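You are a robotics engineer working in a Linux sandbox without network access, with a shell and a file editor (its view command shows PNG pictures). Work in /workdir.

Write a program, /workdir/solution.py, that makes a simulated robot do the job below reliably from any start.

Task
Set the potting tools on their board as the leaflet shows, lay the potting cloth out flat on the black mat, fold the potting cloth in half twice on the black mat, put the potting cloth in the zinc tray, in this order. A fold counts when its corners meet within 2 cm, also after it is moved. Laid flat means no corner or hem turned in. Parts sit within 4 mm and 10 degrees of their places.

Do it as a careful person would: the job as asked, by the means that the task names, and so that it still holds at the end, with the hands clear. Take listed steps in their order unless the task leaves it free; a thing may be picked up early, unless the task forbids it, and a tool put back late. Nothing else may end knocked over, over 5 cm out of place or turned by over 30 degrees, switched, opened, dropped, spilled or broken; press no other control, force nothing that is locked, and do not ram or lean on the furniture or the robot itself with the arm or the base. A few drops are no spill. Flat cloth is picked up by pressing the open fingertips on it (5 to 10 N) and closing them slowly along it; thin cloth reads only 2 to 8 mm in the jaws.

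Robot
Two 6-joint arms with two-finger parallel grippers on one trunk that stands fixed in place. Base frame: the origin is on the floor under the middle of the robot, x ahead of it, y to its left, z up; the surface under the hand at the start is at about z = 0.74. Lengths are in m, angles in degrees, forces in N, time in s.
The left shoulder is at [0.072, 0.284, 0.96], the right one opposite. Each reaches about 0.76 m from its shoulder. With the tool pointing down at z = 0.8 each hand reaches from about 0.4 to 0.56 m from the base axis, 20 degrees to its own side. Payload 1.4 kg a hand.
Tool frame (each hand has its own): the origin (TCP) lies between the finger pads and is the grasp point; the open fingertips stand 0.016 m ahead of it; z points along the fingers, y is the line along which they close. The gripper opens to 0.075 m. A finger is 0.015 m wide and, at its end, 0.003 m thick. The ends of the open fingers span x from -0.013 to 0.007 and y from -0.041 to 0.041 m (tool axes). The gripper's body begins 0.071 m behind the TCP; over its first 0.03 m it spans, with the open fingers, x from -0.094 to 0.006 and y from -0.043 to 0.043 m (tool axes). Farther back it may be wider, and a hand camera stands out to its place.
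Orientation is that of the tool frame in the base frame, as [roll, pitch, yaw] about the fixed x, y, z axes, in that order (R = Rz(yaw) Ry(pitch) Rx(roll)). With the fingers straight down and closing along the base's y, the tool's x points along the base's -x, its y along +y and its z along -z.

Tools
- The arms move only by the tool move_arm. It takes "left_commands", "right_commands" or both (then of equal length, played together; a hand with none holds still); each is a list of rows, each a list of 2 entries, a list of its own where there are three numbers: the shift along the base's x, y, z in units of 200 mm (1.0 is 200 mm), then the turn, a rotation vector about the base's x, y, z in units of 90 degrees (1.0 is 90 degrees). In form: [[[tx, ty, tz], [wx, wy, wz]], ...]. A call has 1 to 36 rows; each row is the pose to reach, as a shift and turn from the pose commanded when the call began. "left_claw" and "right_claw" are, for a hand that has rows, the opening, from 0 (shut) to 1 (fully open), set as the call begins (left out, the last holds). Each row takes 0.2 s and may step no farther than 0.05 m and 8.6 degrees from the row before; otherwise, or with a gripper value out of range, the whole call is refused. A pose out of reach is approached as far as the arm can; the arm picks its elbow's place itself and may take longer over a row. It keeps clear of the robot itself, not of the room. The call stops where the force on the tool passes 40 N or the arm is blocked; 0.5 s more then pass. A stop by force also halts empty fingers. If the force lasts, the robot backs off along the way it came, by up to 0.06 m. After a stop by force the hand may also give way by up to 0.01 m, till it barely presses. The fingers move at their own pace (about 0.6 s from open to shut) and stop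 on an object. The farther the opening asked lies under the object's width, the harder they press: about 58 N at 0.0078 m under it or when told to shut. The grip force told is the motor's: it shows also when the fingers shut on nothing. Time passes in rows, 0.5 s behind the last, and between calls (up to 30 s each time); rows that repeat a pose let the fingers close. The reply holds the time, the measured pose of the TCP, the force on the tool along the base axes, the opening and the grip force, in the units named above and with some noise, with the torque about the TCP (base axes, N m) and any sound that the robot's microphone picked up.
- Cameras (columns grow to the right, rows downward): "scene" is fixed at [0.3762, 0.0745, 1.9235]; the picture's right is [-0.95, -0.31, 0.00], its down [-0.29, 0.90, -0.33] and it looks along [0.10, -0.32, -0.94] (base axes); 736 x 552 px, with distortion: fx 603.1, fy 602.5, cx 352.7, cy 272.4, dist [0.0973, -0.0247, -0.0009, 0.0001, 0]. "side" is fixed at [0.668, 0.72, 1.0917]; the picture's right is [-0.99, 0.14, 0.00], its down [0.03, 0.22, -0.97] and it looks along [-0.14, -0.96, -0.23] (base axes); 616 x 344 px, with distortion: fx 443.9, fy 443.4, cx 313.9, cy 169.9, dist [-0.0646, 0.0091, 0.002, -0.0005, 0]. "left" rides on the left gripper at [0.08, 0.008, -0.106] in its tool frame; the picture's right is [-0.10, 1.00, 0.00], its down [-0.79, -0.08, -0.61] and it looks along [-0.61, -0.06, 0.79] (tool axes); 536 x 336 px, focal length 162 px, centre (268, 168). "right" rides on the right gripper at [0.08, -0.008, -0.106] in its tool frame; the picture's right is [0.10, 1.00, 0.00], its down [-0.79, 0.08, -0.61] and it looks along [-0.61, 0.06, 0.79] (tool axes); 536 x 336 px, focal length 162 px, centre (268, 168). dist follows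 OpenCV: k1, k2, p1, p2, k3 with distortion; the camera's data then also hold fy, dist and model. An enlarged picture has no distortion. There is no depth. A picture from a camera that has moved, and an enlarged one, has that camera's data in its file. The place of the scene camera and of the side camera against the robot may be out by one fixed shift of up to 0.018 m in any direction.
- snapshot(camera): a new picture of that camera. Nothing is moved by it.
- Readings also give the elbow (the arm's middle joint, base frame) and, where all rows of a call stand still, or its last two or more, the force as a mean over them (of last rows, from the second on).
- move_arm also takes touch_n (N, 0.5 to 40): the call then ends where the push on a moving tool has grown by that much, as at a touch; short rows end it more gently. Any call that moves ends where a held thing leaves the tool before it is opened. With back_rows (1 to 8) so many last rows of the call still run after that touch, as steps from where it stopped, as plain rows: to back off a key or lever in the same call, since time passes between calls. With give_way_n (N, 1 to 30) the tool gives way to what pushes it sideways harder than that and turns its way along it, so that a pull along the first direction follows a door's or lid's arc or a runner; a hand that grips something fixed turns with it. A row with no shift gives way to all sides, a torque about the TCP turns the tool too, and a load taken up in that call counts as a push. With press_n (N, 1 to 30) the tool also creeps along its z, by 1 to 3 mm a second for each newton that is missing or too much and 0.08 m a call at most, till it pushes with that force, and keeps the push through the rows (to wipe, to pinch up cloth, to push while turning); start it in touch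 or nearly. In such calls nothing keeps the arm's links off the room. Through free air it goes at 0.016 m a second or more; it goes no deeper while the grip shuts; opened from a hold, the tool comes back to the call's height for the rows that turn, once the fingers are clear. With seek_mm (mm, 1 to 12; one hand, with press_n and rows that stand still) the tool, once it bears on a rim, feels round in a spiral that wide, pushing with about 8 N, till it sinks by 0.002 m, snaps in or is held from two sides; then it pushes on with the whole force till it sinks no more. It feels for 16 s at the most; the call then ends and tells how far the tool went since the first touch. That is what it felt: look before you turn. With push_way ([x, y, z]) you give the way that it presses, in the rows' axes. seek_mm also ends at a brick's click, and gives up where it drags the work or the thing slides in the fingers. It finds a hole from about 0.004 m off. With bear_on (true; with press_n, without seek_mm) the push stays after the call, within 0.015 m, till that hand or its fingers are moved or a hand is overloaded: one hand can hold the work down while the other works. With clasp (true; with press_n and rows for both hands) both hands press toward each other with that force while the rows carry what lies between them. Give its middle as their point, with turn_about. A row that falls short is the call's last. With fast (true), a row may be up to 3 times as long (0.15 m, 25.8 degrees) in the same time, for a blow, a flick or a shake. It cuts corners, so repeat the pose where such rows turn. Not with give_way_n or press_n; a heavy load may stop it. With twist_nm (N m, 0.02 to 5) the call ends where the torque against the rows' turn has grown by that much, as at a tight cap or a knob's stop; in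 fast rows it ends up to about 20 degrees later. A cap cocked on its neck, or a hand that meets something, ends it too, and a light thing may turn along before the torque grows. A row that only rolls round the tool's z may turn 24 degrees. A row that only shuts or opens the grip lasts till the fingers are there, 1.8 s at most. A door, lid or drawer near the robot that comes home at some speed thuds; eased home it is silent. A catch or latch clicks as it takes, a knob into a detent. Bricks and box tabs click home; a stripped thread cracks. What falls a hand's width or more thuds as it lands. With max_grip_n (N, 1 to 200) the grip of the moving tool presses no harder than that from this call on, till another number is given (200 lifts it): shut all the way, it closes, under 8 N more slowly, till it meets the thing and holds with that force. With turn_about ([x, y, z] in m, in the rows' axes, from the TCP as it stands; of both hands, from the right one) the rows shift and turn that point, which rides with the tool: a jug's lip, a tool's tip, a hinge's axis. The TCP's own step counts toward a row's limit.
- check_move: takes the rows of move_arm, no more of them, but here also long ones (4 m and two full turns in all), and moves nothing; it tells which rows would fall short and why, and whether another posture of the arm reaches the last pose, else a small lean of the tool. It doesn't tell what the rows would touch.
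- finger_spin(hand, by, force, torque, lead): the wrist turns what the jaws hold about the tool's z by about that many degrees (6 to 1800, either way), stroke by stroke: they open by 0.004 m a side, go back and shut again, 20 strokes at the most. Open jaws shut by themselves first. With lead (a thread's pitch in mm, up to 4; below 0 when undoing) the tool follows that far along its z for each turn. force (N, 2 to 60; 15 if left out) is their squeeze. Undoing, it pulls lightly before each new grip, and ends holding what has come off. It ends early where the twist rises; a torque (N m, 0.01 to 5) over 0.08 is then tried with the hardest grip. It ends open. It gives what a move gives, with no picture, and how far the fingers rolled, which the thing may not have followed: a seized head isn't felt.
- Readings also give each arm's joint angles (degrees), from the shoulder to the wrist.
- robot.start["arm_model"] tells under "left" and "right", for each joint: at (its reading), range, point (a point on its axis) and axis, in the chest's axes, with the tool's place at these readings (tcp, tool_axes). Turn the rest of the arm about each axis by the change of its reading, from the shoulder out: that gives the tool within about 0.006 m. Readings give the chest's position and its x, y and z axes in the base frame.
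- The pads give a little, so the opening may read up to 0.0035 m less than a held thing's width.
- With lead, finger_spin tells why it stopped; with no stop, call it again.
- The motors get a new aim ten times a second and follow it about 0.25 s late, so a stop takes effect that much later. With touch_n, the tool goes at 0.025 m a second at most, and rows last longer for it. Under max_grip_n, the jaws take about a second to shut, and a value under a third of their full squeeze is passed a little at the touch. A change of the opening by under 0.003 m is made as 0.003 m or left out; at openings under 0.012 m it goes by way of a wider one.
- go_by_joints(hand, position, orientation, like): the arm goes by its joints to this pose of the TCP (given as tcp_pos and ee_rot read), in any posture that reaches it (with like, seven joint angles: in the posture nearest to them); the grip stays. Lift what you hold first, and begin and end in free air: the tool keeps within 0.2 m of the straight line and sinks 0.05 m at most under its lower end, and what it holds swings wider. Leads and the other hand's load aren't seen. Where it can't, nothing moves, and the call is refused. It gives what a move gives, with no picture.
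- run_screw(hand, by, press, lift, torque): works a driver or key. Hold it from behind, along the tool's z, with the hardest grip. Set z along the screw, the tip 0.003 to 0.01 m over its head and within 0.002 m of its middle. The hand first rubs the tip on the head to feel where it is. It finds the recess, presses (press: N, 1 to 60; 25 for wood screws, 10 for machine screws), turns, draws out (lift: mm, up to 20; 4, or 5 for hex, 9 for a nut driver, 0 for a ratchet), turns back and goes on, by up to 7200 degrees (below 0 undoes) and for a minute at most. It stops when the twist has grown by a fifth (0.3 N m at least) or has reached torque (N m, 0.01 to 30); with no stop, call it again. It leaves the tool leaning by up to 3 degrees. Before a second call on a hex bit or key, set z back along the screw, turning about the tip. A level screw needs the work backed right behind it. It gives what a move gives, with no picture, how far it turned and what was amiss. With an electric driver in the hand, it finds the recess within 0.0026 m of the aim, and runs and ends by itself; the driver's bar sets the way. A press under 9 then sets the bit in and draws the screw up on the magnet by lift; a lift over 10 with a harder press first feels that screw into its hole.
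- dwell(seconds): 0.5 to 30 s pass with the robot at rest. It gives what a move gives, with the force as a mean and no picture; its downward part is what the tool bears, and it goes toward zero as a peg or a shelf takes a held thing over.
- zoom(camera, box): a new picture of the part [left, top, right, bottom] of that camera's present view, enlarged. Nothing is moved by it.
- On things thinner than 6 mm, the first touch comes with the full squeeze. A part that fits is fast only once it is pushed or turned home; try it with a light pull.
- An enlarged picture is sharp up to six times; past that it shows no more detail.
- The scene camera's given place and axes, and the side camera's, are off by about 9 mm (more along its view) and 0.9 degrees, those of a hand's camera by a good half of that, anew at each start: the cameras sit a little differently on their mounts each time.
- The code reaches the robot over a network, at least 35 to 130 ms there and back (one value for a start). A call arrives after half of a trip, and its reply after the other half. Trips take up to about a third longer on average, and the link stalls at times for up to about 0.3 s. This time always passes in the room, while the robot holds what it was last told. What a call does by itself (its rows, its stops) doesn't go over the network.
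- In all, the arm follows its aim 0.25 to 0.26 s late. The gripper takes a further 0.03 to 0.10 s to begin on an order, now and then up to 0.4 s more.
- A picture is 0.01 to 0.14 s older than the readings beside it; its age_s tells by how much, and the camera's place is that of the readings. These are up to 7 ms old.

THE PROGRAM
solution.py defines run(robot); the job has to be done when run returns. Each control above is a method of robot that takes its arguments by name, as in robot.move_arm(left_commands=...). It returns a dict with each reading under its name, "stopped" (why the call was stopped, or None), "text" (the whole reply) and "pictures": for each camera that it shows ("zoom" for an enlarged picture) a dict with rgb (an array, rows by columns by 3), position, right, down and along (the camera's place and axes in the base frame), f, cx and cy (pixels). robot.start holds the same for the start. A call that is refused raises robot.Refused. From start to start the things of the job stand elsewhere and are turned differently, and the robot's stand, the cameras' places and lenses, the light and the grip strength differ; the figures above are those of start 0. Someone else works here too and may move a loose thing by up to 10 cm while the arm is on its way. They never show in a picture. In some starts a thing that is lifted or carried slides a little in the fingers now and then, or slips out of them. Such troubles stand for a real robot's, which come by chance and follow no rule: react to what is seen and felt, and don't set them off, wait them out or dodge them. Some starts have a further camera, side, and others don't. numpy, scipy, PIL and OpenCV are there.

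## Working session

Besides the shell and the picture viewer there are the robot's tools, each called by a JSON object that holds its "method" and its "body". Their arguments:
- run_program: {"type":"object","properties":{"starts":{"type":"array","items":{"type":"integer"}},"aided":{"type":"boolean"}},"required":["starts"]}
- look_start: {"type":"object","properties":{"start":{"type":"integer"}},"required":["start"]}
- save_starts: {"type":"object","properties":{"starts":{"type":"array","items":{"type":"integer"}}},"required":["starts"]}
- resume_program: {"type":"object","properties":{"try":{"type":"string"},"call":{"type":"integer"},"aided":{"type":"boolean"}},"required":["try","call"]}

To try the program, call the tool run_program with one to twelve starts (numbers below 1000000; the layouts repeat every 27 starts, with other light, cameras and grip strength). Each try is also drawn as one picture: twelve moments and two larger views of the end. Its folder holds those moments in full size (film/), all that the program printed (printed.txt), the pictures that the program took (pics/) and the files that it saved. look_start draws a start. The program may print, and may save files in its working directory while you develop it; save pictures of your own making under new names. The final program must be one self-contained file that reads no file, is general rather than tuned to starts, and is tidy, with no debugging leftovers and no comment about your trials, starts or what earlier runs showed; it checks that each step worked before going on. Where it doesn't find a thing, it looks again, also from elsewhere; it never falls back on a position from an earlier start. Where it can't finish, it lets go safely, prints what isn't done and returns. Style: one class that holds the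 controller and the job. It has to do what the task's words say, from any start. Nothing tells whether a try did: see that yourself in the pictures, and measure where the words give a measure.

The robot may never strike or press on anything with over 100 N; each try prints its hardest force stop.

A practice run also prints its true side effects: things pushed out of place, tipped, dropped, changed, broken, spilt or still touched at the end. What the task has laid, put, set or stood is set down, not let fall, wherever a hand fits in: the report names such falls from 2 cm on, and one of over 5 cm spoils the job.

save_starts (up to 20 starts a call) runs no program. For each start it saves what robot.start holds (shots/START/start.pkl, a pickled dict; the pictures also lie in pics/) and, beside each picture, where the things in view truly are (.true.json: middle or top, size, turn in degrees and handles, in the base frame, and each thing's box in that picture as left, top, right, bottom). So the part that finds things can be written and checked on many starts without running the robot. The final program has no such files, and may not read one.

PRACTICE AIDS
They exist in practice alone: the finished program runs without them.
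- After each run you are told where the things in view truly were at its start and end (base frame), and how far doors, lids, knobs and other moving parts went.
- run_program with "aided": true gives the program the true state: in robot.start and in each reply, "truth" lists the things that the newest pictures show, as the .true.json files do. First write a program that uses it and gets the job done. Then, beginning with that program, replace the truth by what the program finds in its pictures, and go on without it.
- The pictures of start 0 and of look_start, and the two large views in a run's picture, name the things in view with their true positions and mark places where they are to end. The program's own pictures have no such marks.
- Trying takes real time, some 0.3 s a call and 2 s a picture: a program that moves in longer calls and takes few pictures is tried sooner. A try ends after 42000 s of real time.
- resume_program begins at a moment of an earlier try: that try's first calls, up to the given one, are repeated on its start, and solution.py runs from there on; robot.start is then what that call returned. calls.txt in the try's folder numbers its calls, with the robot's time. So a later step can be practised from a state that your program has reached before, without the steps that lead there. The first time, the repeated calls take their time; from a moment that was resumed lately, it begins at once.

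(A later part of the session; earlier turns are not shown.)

```bash
cd /workdir && sed -n 225,248p src/p_cloth.py && cat src/e_cloth_vision.py
```

```text
        for hand in HANDS:
            efforts, places[hand] = self.reach_for(hand, spots)
            worth[hand] = spots.worth + liking - 0.15 * efforts
        span = places["left"][:, None] - places["right"]
        score = (worth["left"][:, None] + worth["right"] + hold_worth(spots)
                 + np.interp(span[..., 1] / (np.linalg.norm(span, axis=2) + 1e-9), [-0.5, -0.3, 1.0], [-50, -0.6, 0]))
        best, near = NS(score=-1.5, grips=None), np.linalg.norm(spots.points[:, None] - spots.points, axis=2) < 0.025
        for _ in range(25 * both):
            i, k = np.unravel_index(score.argmax(), score.shape)
            if score[i, k] < best.score:
                break
            pair = {"left": i, "right": k}
            poses, cost = self.pinch_pair({h: places[h][pair[h]] for h in HANDS}, {h: heading(spots.along[pair[h]]) for h in HANDS}, PINCH_GAP, 0.2)
            rating = score[i, k] - 0.3 * crowding(self.arms_apart({h: poses[h][None] for h in HANDS}, PINCH_GAP))[0]
            if cost < 50 and rating > best.score:
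                best = NS(score=rating, grips={h: grip(h, pair[h], poses[h]) for h in HANDS})
                best.text = 'score %.2f worth %.1f %.1f hold %.1f len %.3f dir %d cost %.1f fetch %s' % (score[i, k], spots.worth[i], spots.worth[k], hold_worth(spots)[i, k], norm(spots.points[i] - spots.points[k]), np.degrees(heading(span[i, k])), cost, [int(1e3 * norm(g.point - g.spot)) for g in best.grips.values()])  # DEV
            score[np.ix_(near[i], near[k])] = -math.inf
        if best.grips:
            log('   pair', best.text)  # DEV
            return best.grips
        hand = max(HANDS, key=lambda h: worth[h].max())
        k = worth[hand].argmax()
        poses, costs = self.pinch_options(hand, places[hand][k], heading(spots.along[k]), PINCH_GAP)


# ---------------------------------------------------------------- seeing the cloth

CLOTH_SIDE = 0.376
STRIPE_PERIOD, STRIPE_WIDTH = 0.0463, 0.003
STRIPE_INSETS = np.arange(-0.006, 0.0101, 0.002)
PLAN_STEP, SPOT_STEP = 0.001, 0.006
PINCH_GAP, FOLD_GAP, STROKE_GAP, HEM_INSET = 0.045, 0.05, 0.02, 0.014
STRIP_INSETS = (HEM_INSET, 0.0, 0.026, 0.0)
FLAT_FLAW, STROKE_LAG, HEAP_SHARE = 0.007, 0.004, 0.22
# What a pinch is worth at so much from a corner. It leaves a lasting crease, which curls a corner that is too near.
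CORNER_WORTH = ((0.03, 0.044, 0.052, 0.06, 0.11), (-2.0, 0.0, 1.0, 0.8, 0.0))
HALF_SIDE, RIDGE, EASY_REACH = CLOTH_SIDE / 2, 0.024, 0.52
TOW_GAP, TOW_HEIGHT = 0.036, 0.035
# How the fingertips lay down cloth that hangs from a crease: how far from their last place and how high they are, how far the fingers
# are tilted toward the trailing cloth, and how the crease slants. Four layers fan out as they hang; a long, slanted drag gathers them.
FIRST_FOLD = ((0.24, 0.202, 0, 0), (0.22, 0.182, 0, 0), (0.14, 0.152, 0, 0), (0.105, 0.131, 0, 0), (0.065, 0.096, 0, 0),
              (0.02, 0.037, 0.8, 0), (0.0, 0.0095, 0.8, 0))
SECOND_FOLD = ((0.325, 0.208, 0.95, 0.24), (0.32, 0.188, 0.95, 0.24), (0.12, 0.141, 0.95, 0.24), (0.07, 0.094, 0.95, 0.17),
               (0.02, 0.035, 0.73, 0), (0.0, 0.01, 0.73, 0))


def across(v):
    """The level vector a quarter turn to the left."""
    v = np.asarray(v, float)
    return np.stack([-v[..., 1], v[..., 0]], -1)


def map_value(ground, layer, points):
    i = np.clip(np.round((np.asarray(points)[..., :2] - ground.origin) / 0.01).astype(int), 0, len(layer) - 1)
    return layer[i[..., 0], i[..., 1]]


def plan_points(middle, half):
    ticks = np.arange(-half, half, PLAN_STEP)
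    return np.stack(np.meshgrid(middle[0] + ticks, middle[1] + ticks), -1)


def plan_sample(view, layer, points):
    return sample(layer, (np.asarray(points)[..., :2] - view.origin) / PLAN_STEP)


def cloth_view(origin, tones, unknown, near=None):
    """The cloth in a plan of colour tones: its mask, its outline (anticlockwise, every 2 mm) and its stripes."""
    smooth = cv2.GaussianBlur(tones, (0, 0), 1.0)
    warm = (smooth[..., 0] - smooth[..., 1] > 0.17) & (smooth[..., 0] > 0.035) & (smooth[..., 0] < 0.6) & (smooth[..., 2] > 3.45) & ~unknown
    warm = cv2.morphologyEx(warm.astype(np.uint8), cv2.MORPH_OPEN, np.ones((5, 5), np.uint8))
    contours = cv2.findContours(cv2.morphologyEx(warm, cv2.MORPH_CLOSE, np.ones((3, 3), np.uint8)), cv2.RETR_EXTERNAL,
                                cv2.CHAIN_APPROX_NONE)[0]
    contours = [c for c in contours if cv2.contourArea(c) > 0.002 / PLAN_STEP ** 2]
    if not contours:
        return None
    contour = max(contours, key=lambda c: cv2.contourArea(c) if near is None
                  else cv2.pointPolygonTest(c, ((near - origin) / PLAN_STEP).tolist(), True))
    mask = cv2.fillPoly(np.zeros_like(warm), [contour], 1).astype(np.float32)
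    line = ndimage.gaussian_filter1d(contour[:, 0].astype(float), 1.5, axis=0, mode="wrap")
    line = line if cv2.contourArea(contour, True) > 0 else line[::-1]
    run = np.r_[0, np.cumsum(np.linalg.norm(np.diff(line, axis=0, append=line[:1]), axis=1))]
    outline = np.stack([np.interp(np.arange(0, run[-1], 2.0), run[:-1], c, period=run[-1]) for c in line.T], 1)
    view = NS(origin=np.asarray(origin), mask=mask, red=smooth[..., 0].copy(), bright=smooth[..., 2].copy(),
              outline=origin + outline * PLAN_STEP, share=float(mask.sum()) * (PLAN_STEP / CLOTH_SIDE) ** 2,
              middle=origin + np.argwhere(mask).mean(0)[::-1] * PLAN_STEP,
              depth=cv2.distanceTransform(mask.astype(np.uint8), cv2.DIST_L2, 5) * PLAN_STEP,
              unknown=cv2.dilate(unknown.astype(np.float32), np.ones((9, 9), np.uint8)))
    view.corners = outline_corners(view)
    return view


def stripe_match(view, grid, along, inward, phases):
    """How well the stripes in grids (n x along x inward) fit those by a hem, with the cross stripes at the best of these phases."""
    def stripes(ticks, firsts):
        return np.exp(-0.5 * (((ticks - firsts[:, None] + STRIPE_PERIOD / 2) % STRIPE_PERIOD - STRIPE_PERIOD / 2) / STRIPE_WIDTH) ** 2)

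    models = (stripes(along, phases)[:, None, :, None] + stripes(inward, STRIPE_INSETS)[:, None]).reshape(-1, len(along) * len(inward)).T
    grid = grid.reshape(-1, len(models), 2)
    inside, red = plan_sample(view, view.depth, grid) > 0.002, np.minimum(plan_sample(view, view.red, grid), 0.25)
    count = inside.sum(1, keepdims=True) + 1e-9
    red = (red - (red * inside).sum(1, keepdims=True) / count) * inside
    spread = inside @ models ** 2 - (inside @ models) ** 2 / count
    scores = red @ models / np.sqrt((red ** 2).sum(1, keepdims=True) * np.maximum(spread, 0) + 1e-9)
    return scores.max(1) * (inside.mean(1) > 0.6)


def outline_corners(view):
    """The points of the outline that stick out, each rated as a corner of the cloth's own (0 to 1)."""
    P = view.outline
    ahead, behind = (np.roll(P, -s * 15, 0) - np.roll(P, -s * 2, 0) for s in (1, -1))
    opening = np.arctan2((across(ahead) * behind).sum(1), (ahead * behind).sum(1)) % (2 * math.pi)
    chord = np.linalg.norm(np.roll(P, -10, 0) - np.roll(P, 10, 0), axis=1) + (opening > 2.5)
    corners, ticks = [], np.arange(0.003, 0.059, 0.002)
    for i in np.flatnonzero((chord == ndimage.minimum_filter1d(chord, 17, mode="wrap")) & (opening < 2.4)):
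        lines, bend = [], 0.0
        for s in (1, -1):
            arc = P[(i + s * np.arange(3, 20)) % len(P)]
            _, spread, axes = np.linalg.svd(arc - arc.mean(0))
            lines.append((arc.mean(0), axes[0] * np.sign(axes[0] @ (arc[-1] - arc[0]))))
            bend = max(bend, spread[1] / math.sqrt(len(arc)))
        (a, u), (b, v) = lines
        angle = math.atan2(across(u) @ v, u @ v) % (2 * math.pi)
        tip = a + u * (across(v) @ (b - a)) / (across(v) @ u) if 0.5 < angle < 2.5 else P[i]
        blunt = float(np.linalg.norm(P - tip, axis=1).min())
        tip = tip if blunt < 0.008 else P[i]
        stripes = stripe_match(view, tip + ticks[:, None, None] * u + ticks[:, None] * v, ticks, ticks, STRIPE_INSETS)[0]
        own = (np.clip((stripes - 0.35) / 0.35, 0, 1) * np.clip(1.5 - abs(angle - math.pi / 2) / 0.4, 0, 1)
               * np.clip(1.6 - blunt / 0.006, 0, 1) * np.clip(1.6 - bend / 0.002, 0.2, 1))
        if not plan_sample(view, view.unknown, P[None, i:i + 1])[0, 0]:
            pointed = np.clip((0.108 - norm(P[i - 30] - P[(i + 30) % len(P)])) / 0.024, 0, 1)
            corners.append(NS(tip=tip, own=float(own), pointed=float(pointed)))
    return corners


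def edge_spots(view):
    """Places for a pinch, every 6 mm along the outline: how much the edge there looks like a hem, and how near a corner may be."""
    P = view.outline
    smooth = ndimage.uniform_filter1d(P, 15, axis=0, mode="wrap")[::3]
    chords = (np.roll(P, -13, 0) - np.roll(P, 13, 0))[::3]
    along = chords / np.linalg.norm(chords, axis=1, keepdims=True)
    ticks, phases, match = np.arange(-0.03, 0.031, 0.002), np.arange(0, STRIPE_PERIOD, 0.002), 0.0
    for depths in (np.arange(0.003, 0.036, 0.002), np.arange(0.003, 0.059, 0.002)):
        grid = smooth[:, None, None] + ticks[:, None, None] * along[:, None, None] + depths[:, None] * across(along)[:, None, None]
        match = match + stripe_match(view, grid, ticks, depths, phases) / 2
    hem = np.clip((match - 0.5) / 0.25, 0, 1) * np.clip((np.linalg.norm(chords, axis=1) - 0.046) / 0.004, 0, 1)
    points = smooth + across(along) * (HEM_INSET + 0.008 * (1.2 - hem))[:, None]
    footing = plan_sample(view, view.depth, points[:, None] + np.array([-0.5, 0.5])[:, None] * PINCH_GAP * along[:, None]).min(1)
    seen = plan_sample(view, view.unknown, smooth[None])[0] == 0
    by_corners = np.array([max(c.own, 0.5 * c.pointed) * np.interp(np.linalg.norm(points - c.tip, axis=1), *CORNER_WORTH) for c in view.corners] + [0 * hem])
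    worth = hem + by_corners.max(0) + by_corners.min(0) - 100 * np.maximum(0.009 - footing, 0) - 3 * ~seen
    return NS(edge=smooth, points=points, along=along, hem=hem * seen, worth=worth)


def hold_worth(spots):
    """For each two spots, what it is worth to hold both. Most if they lie on opposite hems, and a third hem runs close by between them."""
    first, count, span = np.arange(len(spots.hem))[:, None], len(spots.hem), spots.points - spots.points[:, None]
    length, steps, flaws = np.linalg.norm(span, axis=2) + 1e-9, (first.T - first) % count, np.cumsum(np.tile(1 - spots.hem, 2))
    facing = spots.hem[:, None] * np.interp((across(spots.along)[:, None] * span).sum(2) / length, [-0.2, 0.0, 0.7, 0.93, 0.985], [0, 0.3, 0.4, 0.7, 1])
    run = SPOT_STEP * steps
    close_by = np.interp(SPOT_STEP * (flaws[first + steps] - flaws[first]), [0.1, 0.3], [1, 0]) * np.interp(run - length, [0.12, 0.26], [1, 0])
    full_width = np.interp(length, [0.28, 0.3, 0.325, 0.37, 0.41], [-0.25, 0.1, 1, 1, 0])
    return (1.5 * facing * facing.T * full_width * (1 + np.maximum(close_by, close_by.T))
            + np.interp(length, [0.1, 0.11, 0.17, 0.3, 0.38, 0.43], [-50, -0.3, 0.3, 0.75, 0.75, -0.5]))


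def hem_corners(view):
    """Where the lines along the four sides of a roughly oblong outline meet, anticlockwise."""
    P = view.outline
    corners = cv2.boxPoints(cv2.minAreaRect((P * 1000).astype(np.float32))) / 1000.0
    corners = corners[np.argsort([heading(c - view.middle) for c in corners])]
    for scale in (0.02, 0.012, 0.007, 0.004, 0.003):
        lines = []
        for a, b in zip(corners, np.roll(corners, -1, 0)):
            u = unit(b - a)
            along, inward = (P - a) @ u, (P - a) @ across(u)
            weight = (np.abs(along - norm(b - a) / 2) < norm(b - a) / 2 - 0.008) / (1 + (inward / scale) ** 2) + 1e-9
            slope, offset = np.polyfit(along, inward, 1, w=weight)
            lines.append((a + offset * across(u), u + slope * across(u)))
        corners = np.array([a + u * (across(v) @ (b - a)) / (across(v) @ u) for (a, u), (b, v) in zip(lines[-1:] + lines, lines)])
    return corners


def squareness(view):
    """The corners of an outspread cloth, how much is missing at each, and how much each side and diagonal is short."""
    corners = hem_corners(view)
    for corner in view.corners:
        k = np.linalg.norm(corners - corner.tip, axis=1).argmin()
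        if corner.own > 0.5 and norm(corners[k] - corner.tip) < 0.02:
            corners[k] = corner.tip
    sides = np.roll(corners, -1, 0) - corners
    tree = cKDTree(view.outline)
    marks = corners[:, None] + np.linspace(0.1, 0.9, 25)[:, None] * sides[:, None]
    notches = (tree.query(marks)[0] * (plan_sample(view, view.mask, marks) < 0.5)).max(1)
    found = NS(corners=corners, middle=corners.mean(0), missing=tree.query(corners)[0], notches=notches,
               short=CLOTH_SIDE - np.linalg.norm(sides, axis=1),
               slack=CLOTH_SIDE * math.sqrt(2) - np.linalg.norm(np.roll(corners, 2, 0) - corners, axis=1))
    found.flaw = max(found.missing.max(), notches.max(), np.abs(found.short).max(), 0.7 * found.slack.max(), 0.25 * (0.995 - view.share))
    return found


def rolled_side(view, state, trailing):
    """The side of an outspread cloth whose hem is rolled under, or None. The side that trailed as it was laid is the least likely one."""
    spots, hems, plain = edge_spots(view), np.zeros(4), np.zeros(4)
    for k, (a, b) in enumerate(zip(state.corners, np.roll(state.corners, -1, 0))):
        hems[k] = spots.hem[cKDTree(spots.edge).query(a + np.outer(np.linspace(0.1, 0.9, 25), b - a))[1]].mean()
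        plain[k] = hems[k] + sum(c.own for c in view.corners if min(norm(c.tip - a), norm(c.tip - b)) < 0.02) / 4 - across(unit(b - a)) @ trailing / 2
    k = int(state.short.argmax())
    k = min((k - 1) % 4, (k + 1) % 4, key=lambda side: plain[side])
    return k if state.short.max() > (0.012 if hems[k] < 0.8 else 0.027) else None


def inset_point(view, point, inward, inset):
    """The place this far inside the cloth's edge, on the line through a point near that edge."""
    line = point + np.outer(np.arange(-0.03, 0.03, 0.0005), inward)
    return line[(plan_sample(view, view.mask, line[None])[0] > 0.5).argmax()] + inset * inward


def oblong(view, closed):
    """The folded cloth's corners, anticlockwise from the edge that about faces a direction; its sides; and how far it is from a rectangle."""
    corners = hem_corners(view)
    corners = np.roll(corners, -int(np.argmax([across(unit(a - b)) @ closed for a, b in zip(corners, np.roll(corners, -1, 0))])), 0)
    sides = np.roll(corners, -1, 0) - corners
    marks = corners[:, None] + np.linspace(0.08, 0.92, 25)[:, None] * sides[:, None]
    skew = abs(norm(corners[0] - corners[2]) - norm(corners[1] - corners[3]))
    return NS(corners=corners, middle=corners.mean(0), sides=np.linalg.norm(sides, axis=1), facing=across(unit(sides[2] - sides[0])),
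              ragged=cKDTree(view.outline).query(marks)[0].max(1), skew=skew)


def towed(corners, point, by):
    """Where a flat thing with these corners goes when it is drawn at a point, and how far it turns."""
    swing, spread = 0.0, 0.28 * ((corners - corners.mean(0)) ** 2).sum(1).mean()
    for _ in range(5):
        arm = point - corners.mean(0)
        step = across(arm) @ by / 5 / (spread + arm @ arm)
        corners, point, swing = point + by / 5 + (corners - point) @ turn(step * UP)[:2, :2].T, point + by / 5, swing + step
    return corners, swing
```

```bash
cd /workdir; cat exp/plib.py; cat exp/p1.py exp/p3.py
```

```text
import traceback
VIEWS=[]
def tcloth(j): return j.robot.truth.get('potting cloth') if hasattr(j.robot,'truth') else None
def keepv(j,v,tag,**more):
    k='%03d_%s'%(len(VIEWS),tag);VIEWS.append(k)
    pickle.dump(dict(origin=v.origin,tones=v.tones.astype(np.float16),unk=np.packbits(v.unk),rgb=cv2.imencode('.png',v.rgb)[1],truth=tcloth(j),mat=j.mat,tmat=getattr(j.robot,'truth',{}).get('black mat'),scene=j.scene_pose,**more),open('v_%s.pkl'%k,'wb'));return k
def tshort(j):
    t=tcloth(j)
    if not t: return ''
    C=np.array(t['own_corners']);return 'open %.2f tshort %s z %s'%(t['lies_open'],np.round(376-np.linalg.norm(C-np.roll(C,1,0),axis=1)*1e3).astype(int).tolist(),np.round(C[:,2]*1e3-742).astype(int).tolist())
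def dev_smooth(j,v,s,astray):
    log('SMOOTH',keepv(j,v,'smooth'),'share %.3f flaw %.0f astray %.0f'%(v.share,s.flaw*1e3,astray*1e3),*[np.round(x*1e3).astype(int).tolist() for x in (s.missing,s.notches,s.short,s.slack[:2])],tshort(j),'t %.0f'%j.reading['clock'])
def dev_round(j,v,g):
    log('ROUND',keepv(j,v,'round',marks=[x.point for x in (g or {}).values()]),'share %.2f'%v.share,g and {h:'%.1f'%x.hem for h,x in g.items()},tshort(j),'t %.0f n %d'%(j.reading['clock'],j.robot.n))
def dev_near(j,near,view,point): keepv(j,near,'near',point=point)
def dev_hang(j): pass
def dev_laid(j):
    j.robot.snapshot(camera='left');log('   laid',pairs(j))
def pairs(j):
    t=tcloth(j)
    if not t: return ''
    C=np.array(t['own_corners']);return {'%d%d'%(a,b):np.round((C[b]-C[a])*1e3).astype(int).tolist() for a,b in itertools.combinations(range(4),2) if norm(C[a]-C[b])<.12}
def dev_place(j,p): j.flat_truth=true_corners(j).copy();log('   fold: grip %d mid %s way %d %s'%(np.degrees(heading(p.grip.u)),p.middle,np.degrees(heading(p.way)),np.round(p.parts,1)),'tilt',[round(np.degrees(np.arcsin(abs(p.plans[h][-1][2,1])))) for h in HANDS])
def dev_ridge(j,view,place,shifts):
    ref=keepv(j,view,'ref');C0=np.array(j.flat_truth);g=place.grip
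    for h in HANDS:
        p=g.middle+SIDE[h]*g.reach*g.u;v=j.look_at_cloth(h,p,.2)
        if v: keepv(j,v,'lift',hand=h,T=j.where(h),ref=ref,point=p,way=place.way,shift=shifts[h],u=g.u)
    log('   hems moved',np.round((true_corners(j)-C0)[:,:2]@place.way*1e3))
def folded_view(j,tag,near=None):
    j.park();j.track_furniture(j.picture('scene'));v=j.look_at_cloth('scene',near);w=j.look_at_cloth('scene',v.middle,.24 if v.share>.35 else .16)
    log('FOLD',keepv(j,w,tag),'share %.3f'%w.share,pairs(j),'top',(tcloth(j) or {}).get('top_z'),'t %.0f n %d'%(j.reading['clock'],j.robot.n));return w
def offset(j): return j.mat[:2,3]-np.array(j.robot.truth['black mat']['top'][:2]) if 'black mat' in j.robot.truth else np.zeros(2)
def tpose(j,n):
    t=j.robot.truth.get(n);return t and (np.round(np.array(t['centre'][:2])*1e3).tolist(),t['yaw'])
def guarded(f,*a):
    try: return f(*a)
    except Exception: log('CRASH',traceback.format_exc()[-900:])
def dev_strip(j,v,s,flaw,here,best): log('STRIP',keepv(j,v,'strip'),'share %.3f flaw %.0f'%(v.share,flaw*1e3),*[np.round(x*1e3).astype(int).tolist() for x in (s.sides,s.ragged,s.skew)],'facing %d here %.1f/%.1f best %.1f/%.1f swing %d by %s'%(np.degrees(heading(s.facing)),here.cost,here.grip,best.cost,best.grip,np.degrees(best.swing),best.middle-s.middle),pairs(j))
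def dev_tray(j,v,m): log('TRAYED',keepv(j,v,'tray'),'share %.3f margin %.0f'%(v.share,m*1e3),pairs(j),'t %.0f n %d'%(j.reading['clock'],j.robot.n))
def dev_packet(j,v,P,swing): log('PACKET',keepv(j,v,'packet'),'share %.3f'%v.share,np.round(P.sides*1e3).astype(int).tolist(),'swing %d'%np.degrees(swing),pairs(j))
def tray_name(j): return 'zinc tray' if 'zinc tray' in j.robot.truth else 'kit tray'
def dev_stage(j,name,arg=None):
    j.stage=(name,arg)
    if name=='items':
        log('ITEMS',[dev_seat(j,it)[5:] for it in KIT],'intr %.3f %.3f'%(j.intrusion(j.board,BOARD_HALF),j.intrusion(j.tray,TRAY_HALF)),j.strayed('board'),j.strayed('tray'))
    if name in('fold1','fold2'):
        v=folded_view(j,name);sidepic(j,name,np.r_[v.middle,MAT_Z],.13)
    checkpoint(j,name);times(j)
def dev_done(j):
    j.picture('scene');log('END',[dev_seat(j,it)[5:] for it in KIT],j.strayed('board'),j.strayed('tray'),pairs(j));times(j)
def dev_pinch(j,h,T):
    if tcloth(j): log('   corner dist',np.round(np.linalg.norm(true_corners(j)[:,:2]+offset(j)-apply(T,FINGERTIP)[:2],axis=1)*1e3).astype(int).tolist())
def dev_fetched(j,g):
    v=j.look_at_cloth()
    if v: log('   fetched',keepv(j,v,'round',marks=[x.point for x in g.values()]))
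def restore_from(robot,f):
    d=pickle.load(open(f,'rb'));j=PottingJob.__new__(PottingJob);vars(j).update(d);j.robot=Counted(robot);j.reading=robot.start;j.aim_lost=dict.fromkeys(HANDS,True);j.heap=[];return j
def landing_pics(j,label):
    ims=[]
    for h in HANDS:
        c=j.zoom_on(h,j.tip(h)+np.array([[x,y,z] for x in(-.05,.05) for y in(-.05,.05) for z in(-.03,.01)]));ims.append(cv2.resize(c.rgb,(round(220*c.rgb.shape[1]/c.rgb.shape[0]),220),interpolation=cv2.INTER_AREA))
    m=(j.tip('left')+j.tip('right'))/2
    for name in('scene','side'):
        if name in j.gains:
            c=camera_of(j.robot.snapshot(camera=name)['pictures'][name]) if name=='side' else j.scene
            r=j.picture(name,box_round(c,np.vstack([box_corners(j.tip(h),.04) for h in HANDS]),0)).rgb;s=min(220/r.shape[0],330/r.shape[1]);r=cv2.resize(r,None,fx=s,fy=s,interpolation=cv2.INTER_AREA)
            ims.append(np.pad(r,((0,220-r.shape[0]),(0,0),(0,0))))
    im=np.hstack(ims)[:,:1300];frame(np.pad(im,((0,0),(0,1300-im.shape[1]),(0,0))),label)
def landing_log(j,label,way):
    j.robot.snapshot(camera='left');C=true_corners(j);o=[]
    for h in HANDS:
        p=j.tip(h);d=C+np.r_[offset(j),0]-p;k=np.linalg.norm(d,axis=1).argmin();o.append('tip x %.0f z %.0f corner ahead %.0f z %.0f'%(p[:2]@way*1e3,(p[2]-MAT_Z)*1e3,d[k,:2]@way*1e3,C[k,2]*1e3-742))
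    log('   ',label,' | '.join(o))
def run(robot):
    j=PottingJob(Counted(robot));j.keep=0
    log('UNDONE',guarded(j.perform));guarded(dev_done,j)
def run(robot):
    j=PottingJob(Counted(robot));j.keep=0;j.robot._cap[0]=1000
    guarded(body,j);times(j)
def body(j):
    j.take_bearings();j.clear_board();j.clear_tray();checkpoint(j,'begin');times(j)
    closed=j.fold_once()
    if closed is None: return
    j.robot._cap[0]=j.reading['clock']+450
    creases=j.fold_again(closed)
    if creases is not None: log('STOWED',j.stow_cloth(creases))
```

```bash
cd /workdir && cat exp/qlib.py; ls runs | tail -30; cut -c1-220 runs/053*/dev.txt | tail -42; cut -c1-220 runs/054*/dev.txt | tail -30
```

```text
class Lay:
    def __init__(s,j,sequel,tilt=SECOND_TILTS):
        s.j=j;closed=j.stage[1]
        v,st=j.arrange_strip(closed);p=j.plan_folds(j.crease_grips(v,st.corners,(0,2),STRIP_INSETS),tilt,sequel)[0];g=p.grip;s.p,s.g,s.poses,s.v,s.st=p,g,g.poses,v,st
        dev_place(j,p);s.end=p.middle+p.way*(HALF_SIDE/2-RIDGE)
        C=true_corners(j);lead=[i for i in range(4) if (C[i,:2]-C[:,:2].mean(0))@p.way>0];trail=[i for i in range(4) if i not in lead]
        s.order=sorted(trail,key=lambda i:-C[i,2]);s.order+=sorted(lead,key=lambda i:(i-s.order[0])%2);log('order',s.order)
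        for h,T in s.poses.items(): j.travel(h,shifted(T,.06*UP),FOLD_GAP,still=2)
        shifts={h:j.cloth_shift(h,v,apply(T,FINGERTIP)[:2]) for h,T in s.poses.items()}
        s.at={h:shifted(T,lift_to(shifts[h],0.)) for h,T in s.poses.items()}
        s.closed='left' if g.u@st.facing>0 else 'right';s.open=OTHER[s.closed];log('open hand',s.open)
    def hp(s,h,tag): frame(s.j.picture(h,[128,20,408,200]).rgb,tag)
    def rel(s,tag):
        j,p,g=s.j,s.p,s.g
        j.robot.snapshot(camera='left');C=true_corners(j)+np.r_[offset(j),0];m=(j.tip('left')+j.tip('right'))/2
        r=[[int((c-m)[:2]@p.way*1e3),int((c-m)[:2]@g.u*1e3),int((c[2]-.742)*1e3)] for c in C[s.order]]
        log('  ',tag,'s %d z %d'%((m[:2]-s.end)@p.way*1e3,(m[2]-MAT_Z)*1e3),[int(np.degrees(math.atan2(-j.where(h)[:2,2]@p.way,-j.where(h)[2,2]))) for h in HANDS],str(r).replace(', ',' '),'MAX %d'%max([0,*misfit(j).values()]),[round(j.gap(h)*1e3,1) for h in HANDS]);return np.array(r)
    def go(s,route,step=.03):
        j,p,g=s.j,s.p,s.g
        route=[(*r,0,0,0)[:5] for r in route]
        for a,z,t,w,e in route:
            R={h:[np.r_[s.end+a*p.way+(w+SIDE[h]*(g.reach+e))*g.u,MAT_Z+z]] for h in HANDS}
            starts={h:s.acc[h][-1] for h in HANDS} if getattr(s,'acc',None) else {h:j.where(h) for h in HANDS}
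            plans,c=j.plan_routes(starts,R,{h:[turn(math.radians(t)*lift_to(across(p.way),0.))@s.poses[h][:3,:3]] for h in HANDS},creased=True)
            if c>=50: s.acc=None;return log('no plan',c,a,z,t)
            s.acc={h:(s.acc[h] if getattr(s,'acc',None) else [])+plans[h] for h in HANDS}
        j.follow(s.acc,step,free=False);s.acc=None;return True
    def pic(s,tag):
        j=s.j;m=(j.tip('left')+j.tip('right'))/2;sidepic(j,tag,np.r_[m[:2]-.05*s.p.way,MAT_Z+.07],.13)
    def pose(s,h,a,z,t=30,w=0,e=0,dz=0,tc=None,yo=0,yc=0,lo=0,lc=0,f=0):
        p,g=s.p,s.g;o=h==s.open;out=lift_to(SIDE[h]*g.u,0.);way=lift_to(p.way,0.);k=.5 if o else -.5
        R=turn(math.radians(lo if o else lc)*np.cross(UP,out))@s.poses[h][:3,:3]
        R=turn(math.radians(t if o or tc is None else tc)*np.cross(UP,way))@R
        R=turn(math.radians(yo if o else yc)*np.cross(out,way))@R
        return tip_poses(R[None],np.r_[s.end+(a+k*f)*p.way+w*SIDE[s.open]*g.u,MAT_Z+z+k*dz]+out*(g.reach+e))[0]
    def raw(s,route,step=.03,**kw):
        j=s.j;plans={h:[] for h in HANDS}
        for r in route:
            k={**kw,**(r[2] if len(r)>2 else {})}
            for h in HANDS:
                key='tc' if h!=s.open and k.get('tc') is not None else 't'
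                t0=k.get(key,30)
                for d in sorted(range(-60,61,4),key=abs):
                    T=s.pose(h,r[0],r[1],**{**k,key:t0+d});sl,room=j.pose_quality(h,T[None],.01,skip=('table',OTHER[h]))
                    if sl[0]>.05 and room[0]>.008: break
                else: return log('no pose',h,r,k)
                plans[h].append(T)
        ap=j.arms_apart({h:np.array(plans[h]) for h in HANDS}).min()
        if ap<.012: return log('crowded',ap,kw)
        j.follow(plans,step,free=False);return True
045_start18
045_start19
045_start21
045_start24
045_start25
045_start29
045_start31
046_start21
047_start21
048_start21
049_start21
050_start17
050_start18
050_start21
050_start24
051_start21
052_start21
053_start21
054_start21
055_start17
055_start18
055_start21
055_start24
056_start24
057_start24
058_start24
059_start17
059_start18
059_start21
059_start24
   stroke left [ 64. 113.   0.] 27 [[2, -1, 5], [2, -1, 4], [69, 104, 3]]
   board share 0.98 [ 0.1 -0. ]
   tray moved [0. 0.]
STRIP 001_strip share 0.514 flaw 1 [382, 192, 376, 189] [1, 1, 1, 1] 1 facing -107 here 1.7/0.8 best 1.3/0.9 swing 20 by [-0.055 -0.064] {'01': [-3, 2, 0], '23': [2, -1, 8]}
   fold: grip 73 mid [0.415 0.174] way 163 [ 0.8 -3.9  3.8] tilt [30, 30]
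order [3, 2, 1, 0]
   shift left [-2.4  1.4] 0.99 known 0.62
   shift right [0.9 0.4] 0.99 known 0.84
open hand left
   pinch left lean 28 0.0044 [[3, -1, 6], [3, 0, 4], [-2, -1, 4]]
   pinch right lean 24 0.0035 [[0, 0, 4], [0, -2, 2], [1, -1, 2]]
   lift s -136 z 16 [0, 0] [[-165 94 12] [-163 95 3] [168 91 9] [165 90 9]] MAX 9 [4.4, 3.5]
   {} s -197 z 199 [29, 28] [[-23 92 38] [-8 92 29] [21 91 31] [25 96 36]] MAX 49 [4.2, 3.5]
   {'t': 10} s -202 z 203 [18, 22] [[-29 88 38] [-15 92 30] [19 87 31] [21 93 36]] MAX 52 [4.2, 3.5]
   {'t': 60} s -198 z 195 [58, 58] [[-33 84 40] [-19 82 26] [10 82 25] [13 91 28]] MAX 49 [4.1, 3.4]
   {'t': 60, 'tc': 10} s -202 z 201 [59, 23] [[-29 82 39] [-15 80 25] [11 73 24] [14 79 27]] MAX 46 [4.1, 3.3]
   {'t': 10, 'tc': 60} s -198 z 200 [18, 59] [[-26 77 35] [-13 80 26] [21 82 29] [26 93 36]] MAX 55 [3.9, 3.3]
   {} s -200 z 197 [29, 30] [[-23 82 30] [-10 86 20] [17 80 21] [20 89 26]] MAX 45 [3.9, 3.2]
   {'e': -0.01} s -199 z 198 [29, 29] [[-25 88 36] [-10 89 24] [26 84 28] [30 91 34]] MAX 56 [3.9, 3.2]
   {'e': 0.005} s -198 z 202 [29, 30] [[-24 82 36] [-10 85 26] [21 80 29] [24 87 33]] MAX 49 [3.9, 3.2]
   {'dz': 0.025} s -199 z 199 [29, 29] [[-26 111 54] [-8 115 41] [27 109 44] [32 117 53]] MAX 60 [3.9, 3.2]
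   {'dz': -0.025} s -200 z 200 [29, 30] [[-21 63 24] [-9 69 17] [15 62 17] [17 71 22]] MAX 40 [3.9, 3.2]
   {'yo': 25} s -199 z 198 [37, 30] [[-18 88 33] [-3 90 23] [25 83 27] [28 89 32]] MAX 47 [3.9, 3.2]
   {'yo': -25} s -199 z 198 [31, 29] [[-46 81 46] [-31 89 29] [9 91 28] [10 99 32]] MAX 62 [3.9, 3.2]
   {'yc': 25} s -199 z 196 [30, 56] [[-29 83 34] [-15 87 23] [17 86 26] [21 97 33]] MAX 53 [3.9, 3.1]
   {'yc': -25} s -200 z 198 [29, 17] [[-24 82 32] [-10 84 21] [19 81 24] [23 90 29]] MAX 48 [3.9, 3.1]
   {} s -199 z 197 [29, 29] [[-27 85 32] [-14 88 21] [17 83 24] [21 92 29]] MAX 50 [3.9, 3.1]
   {'lo': 15} s -198 z 197 [29, 29] [[-26 90 40] [-8 89 24] [22 89 28] [25 97 35]] MAX 52 [3.9, 3.1]
crowded 0.006332929587240129 {'lo': -15}
   {'lc': 15} s -200 z 202 [30, 30] [[-30 88 40] [-16 91 29] [13 87 31] [15 94 35]] MAX 46 [3.9, 3.1]
   {'lc': -15} s -199 z 198 [30, 45] [[-27 88 39] [-13 89 28] [19 90 30] [23 100 38]] MAX 52 [3.9, 3.1]
   {'lo': 15, 'lc': 15} s -200 z 199 [29, 30] [[-24 85 39] [-8 81 24] [18 80 27] [20 88 33]] MAX 45 [3.9, 3.1]
   {} s -200 z 200 [30, 29] [[-25 88 36] [-11 91 25] [18 87 27] [20 96 33]] MAX 47 [3.9, 3.1]
   {'t': 55} s -98 z 130 [54, 54] [[-91 81 14] [-96 77 2] [-84 85 1] [-73 88 1]] MAX 26 [3.9, 3.1]
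    END s 16 z 17 [43, 31] [[-167 91 14] [-174 89 4] [-159 97 1] [-152 98 1]] MAX 24 [3.9, 3.2]
   {'t': 55, 'dz': 0.02} s -97 z 132 [54, 54] [[-73 105 16] [-78 105 1] [-61 114 1] [-50 116 1]] MAX 29 [3.9, 3.1]
    END s 14 z 18 [44, 31] [[-163 95 14] [-171 95 5] [-156 104 1] [-147 107 1]] MAX 28 [3.9, 3.2]
   {'t': 55, 'dz': -0.02} s -97 z 131 [54, 54] [[-100 66 12] [-99 65 7] [-93 69 1] [-84 72 1]] MAX 20 [3.9, 3.0]
    END s 17 z 16 [43, 31] [[-170 88 13] [-172 90 7] [-166 93 1] [-158 95 1]] MAX 19 [3.9, 3.1]
   {'t': 55, 'step': 0.05} s -98 z 131 [54, 54] [[-92 82 15] [-98 82 4] [-84 90 1] [-75 93 1]] MAX 25 [3.9, 3.1]
    END s 15 z 16 [43, 31] [[-169 90 14] [-177 89 5] [-164 97 1] [-156 98 1]] MAX 22 [3.9, 3.2]
real {'snapshot': 25, 'zoom': 2, 'go_by_joints': 22, 'move_arm': 611, 'move_armP': 57, 'dwell': 186} cpu 7
   pinch right lean 24 0.0035 [[2, 2, 4], [2, 1, 3], [0, 2, 3]]
   lift s -101 z 15 [0, 0] [[-166 90 12] [-165 91 3] [166 93 9] [161 92 9]] MAX 9 [4.5, 3.5]
   55 -0.035 0.20 hang s -304 z 206 [55, 54] [[-19 60 35] [-7 58 25] [19 56 25] [21 66 28]] MAX 42 [4.2, 3.4]
     ramp s -96 z 136 [54, 53] [[-93 62 9] [-93 57 5] [-89 60 1] [-74 65 1]] MAX 21 [4.2, 3.4]
     END s 19 z 15 [43, 38] [[-171 87 14] [-174 85 7] [-175 88 1] [-160 90 1]] MAX 17 [4.2, 3.4]
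   55 -0.050 0.20 hang s -304 z 212 [55, 54] [[-23 49 37] [-14 47 27] [6 43 25] [5 54 30]] MAX 33 [4.2, 3.4]
     ramp s -95 z 138 [54, 53] [[-97 36 9] [-93 35 7] [-90 33 1] [-71 44 1]] MAX 28 [4.2, 3.4]
     END s 18 z 17 [43, 39] [[-172 73 12] [-173 72 6] [-175 67 1] [-155 74 1]] MAX 21 [4.2, 3.4]
   55 -0.070 0.20 hang s -305 z 221 [55, 54] [[-18 26 41] [-11 25 33] [13 17 32] [16 34 37]] MAX 36 [4.2, 3.2]
     ramp s -96 z 143 [54, 53] [[-91 18 10] [-89 19 5] [-90 7 1] [-68 30 1]] MAX 32 [4.2, 3.1]
     END s 19 z 17 [42, 39] [[-169 62 10] [-167 62 6] [-171 50 1] [-154 63 1]] MAX 21 [4.2, 3.2]
   25 -0.035 0.20 hang s -302 z 202 [47, 43] [[-28 60 28] [-19 59 19] [2 53 19] [5 67 22]] MAX 35 [4.1, 3.1]
     ramp s -98 z 140 [24, 24] [[-91 60 9] [-90 58 7] [-83 59 1] [-67 65 1]] MAX 26 [4.1, 3.0]
     END s 19 z 17 [26, 25] [[-174 81 12] [-175 81 8] [-173 80 1] [-157 85 1]] MAX 20 [4.1, 3.1]
   25 -0.050 0.20 hang s -303 z 208 [47, 47] [[-26 44 30] [-16 43 21] [6 35 20] [9 53 26]] MAX 37 [4.0, 3.0]
     ramp s -99 z 141 [24, 24] [[-85 40 10] [-84 39 8] [-85 33 1] [-63 50 1]] MAX 27 [4.0, 3.0]
     END s 19 z 17 [26, 24] [[-175 71 10] [-174 70 8] [-176 64 1] [-156 75 1]] MAX 23 [4.0, 3.0]
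   55 -0.035 0.08 hang s -183 z 207 [55, 54] [[-23 60 35] [-17 58 24] [4 54 25] [7 67 28]] MAX 33 [3.9, 3.0]
     ramp s -96 z 137 [54, 53] [[-105 47 8] [-101 46 6] [-93 46 1] [-77 57 1]] MAX 30 [3.9, 3.0]
     END s 19 z 16 [43, 38] [[-172 82 13] [-176 80 8] [-174 77 1] [-157 84 1]] MAX 20 [4.0, 3.0]
   55 -0.050 0.08 hang s -184 z 211 [55, 54] [[-16 50 35] [-9 47 25] [14 42 26] [15 58 29]] MAX 34 [3.9, 3.0]
     ramp s -96 z 141 [54, 53] [[-91 37 8] [-87 35 6] [-67 20 1] [-68 45 1]] MAX 31 [3.9, 3.0]
     END s 19 z 17 [43, 39] [[-172 71 10] [-173 68 7] [-155 50 1] [-154 74 1]] MAX 29 [3.9, 3.0]
   25 -0.050 0.08 hang s -185 z 212 [25, 25] [[-3 41 26] [7 42 20] [29 26 32] [31 51 31]] MAX 37 [3.9, 3.0]
     ramp s -97 z 140 [24, 24] [[-98 38 5] [-91 40 4] [-62 24 1] [-62 47 1]] MAX 38 [3.9, 3.0]
     END s 19 z 18 [26, 25] [[-173 72 12] [-175 71 6] [-153 51 1] [-152 73 1]] MAX 31 [3.9, 3.0]
   5 -0.050 0.08 hang s -184 z 206 [17, 22] [[-20 53 22] [-9 59 15] [9 46 20] [11 66 25]] MAX 34 [3.9, 3.0]
     ramp s -101 z 141 [5, 5] [[-95 37 6] [-89 39 5] [-59 25 1] [-58 49 1]] MAX 39 [3.9, 3.0]
     END s 17 z 18 [6, 4] [[-175 69 7] [-173 70 6] [-149 49 1] [-148 73 1]] MAX 33 [3.9, 3.0]
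real {'snapshot': 21, 'zoom': 2, 'go_by_joints': 16, 'move_arm': 563, 'move_armP': 65} cpu 6
```

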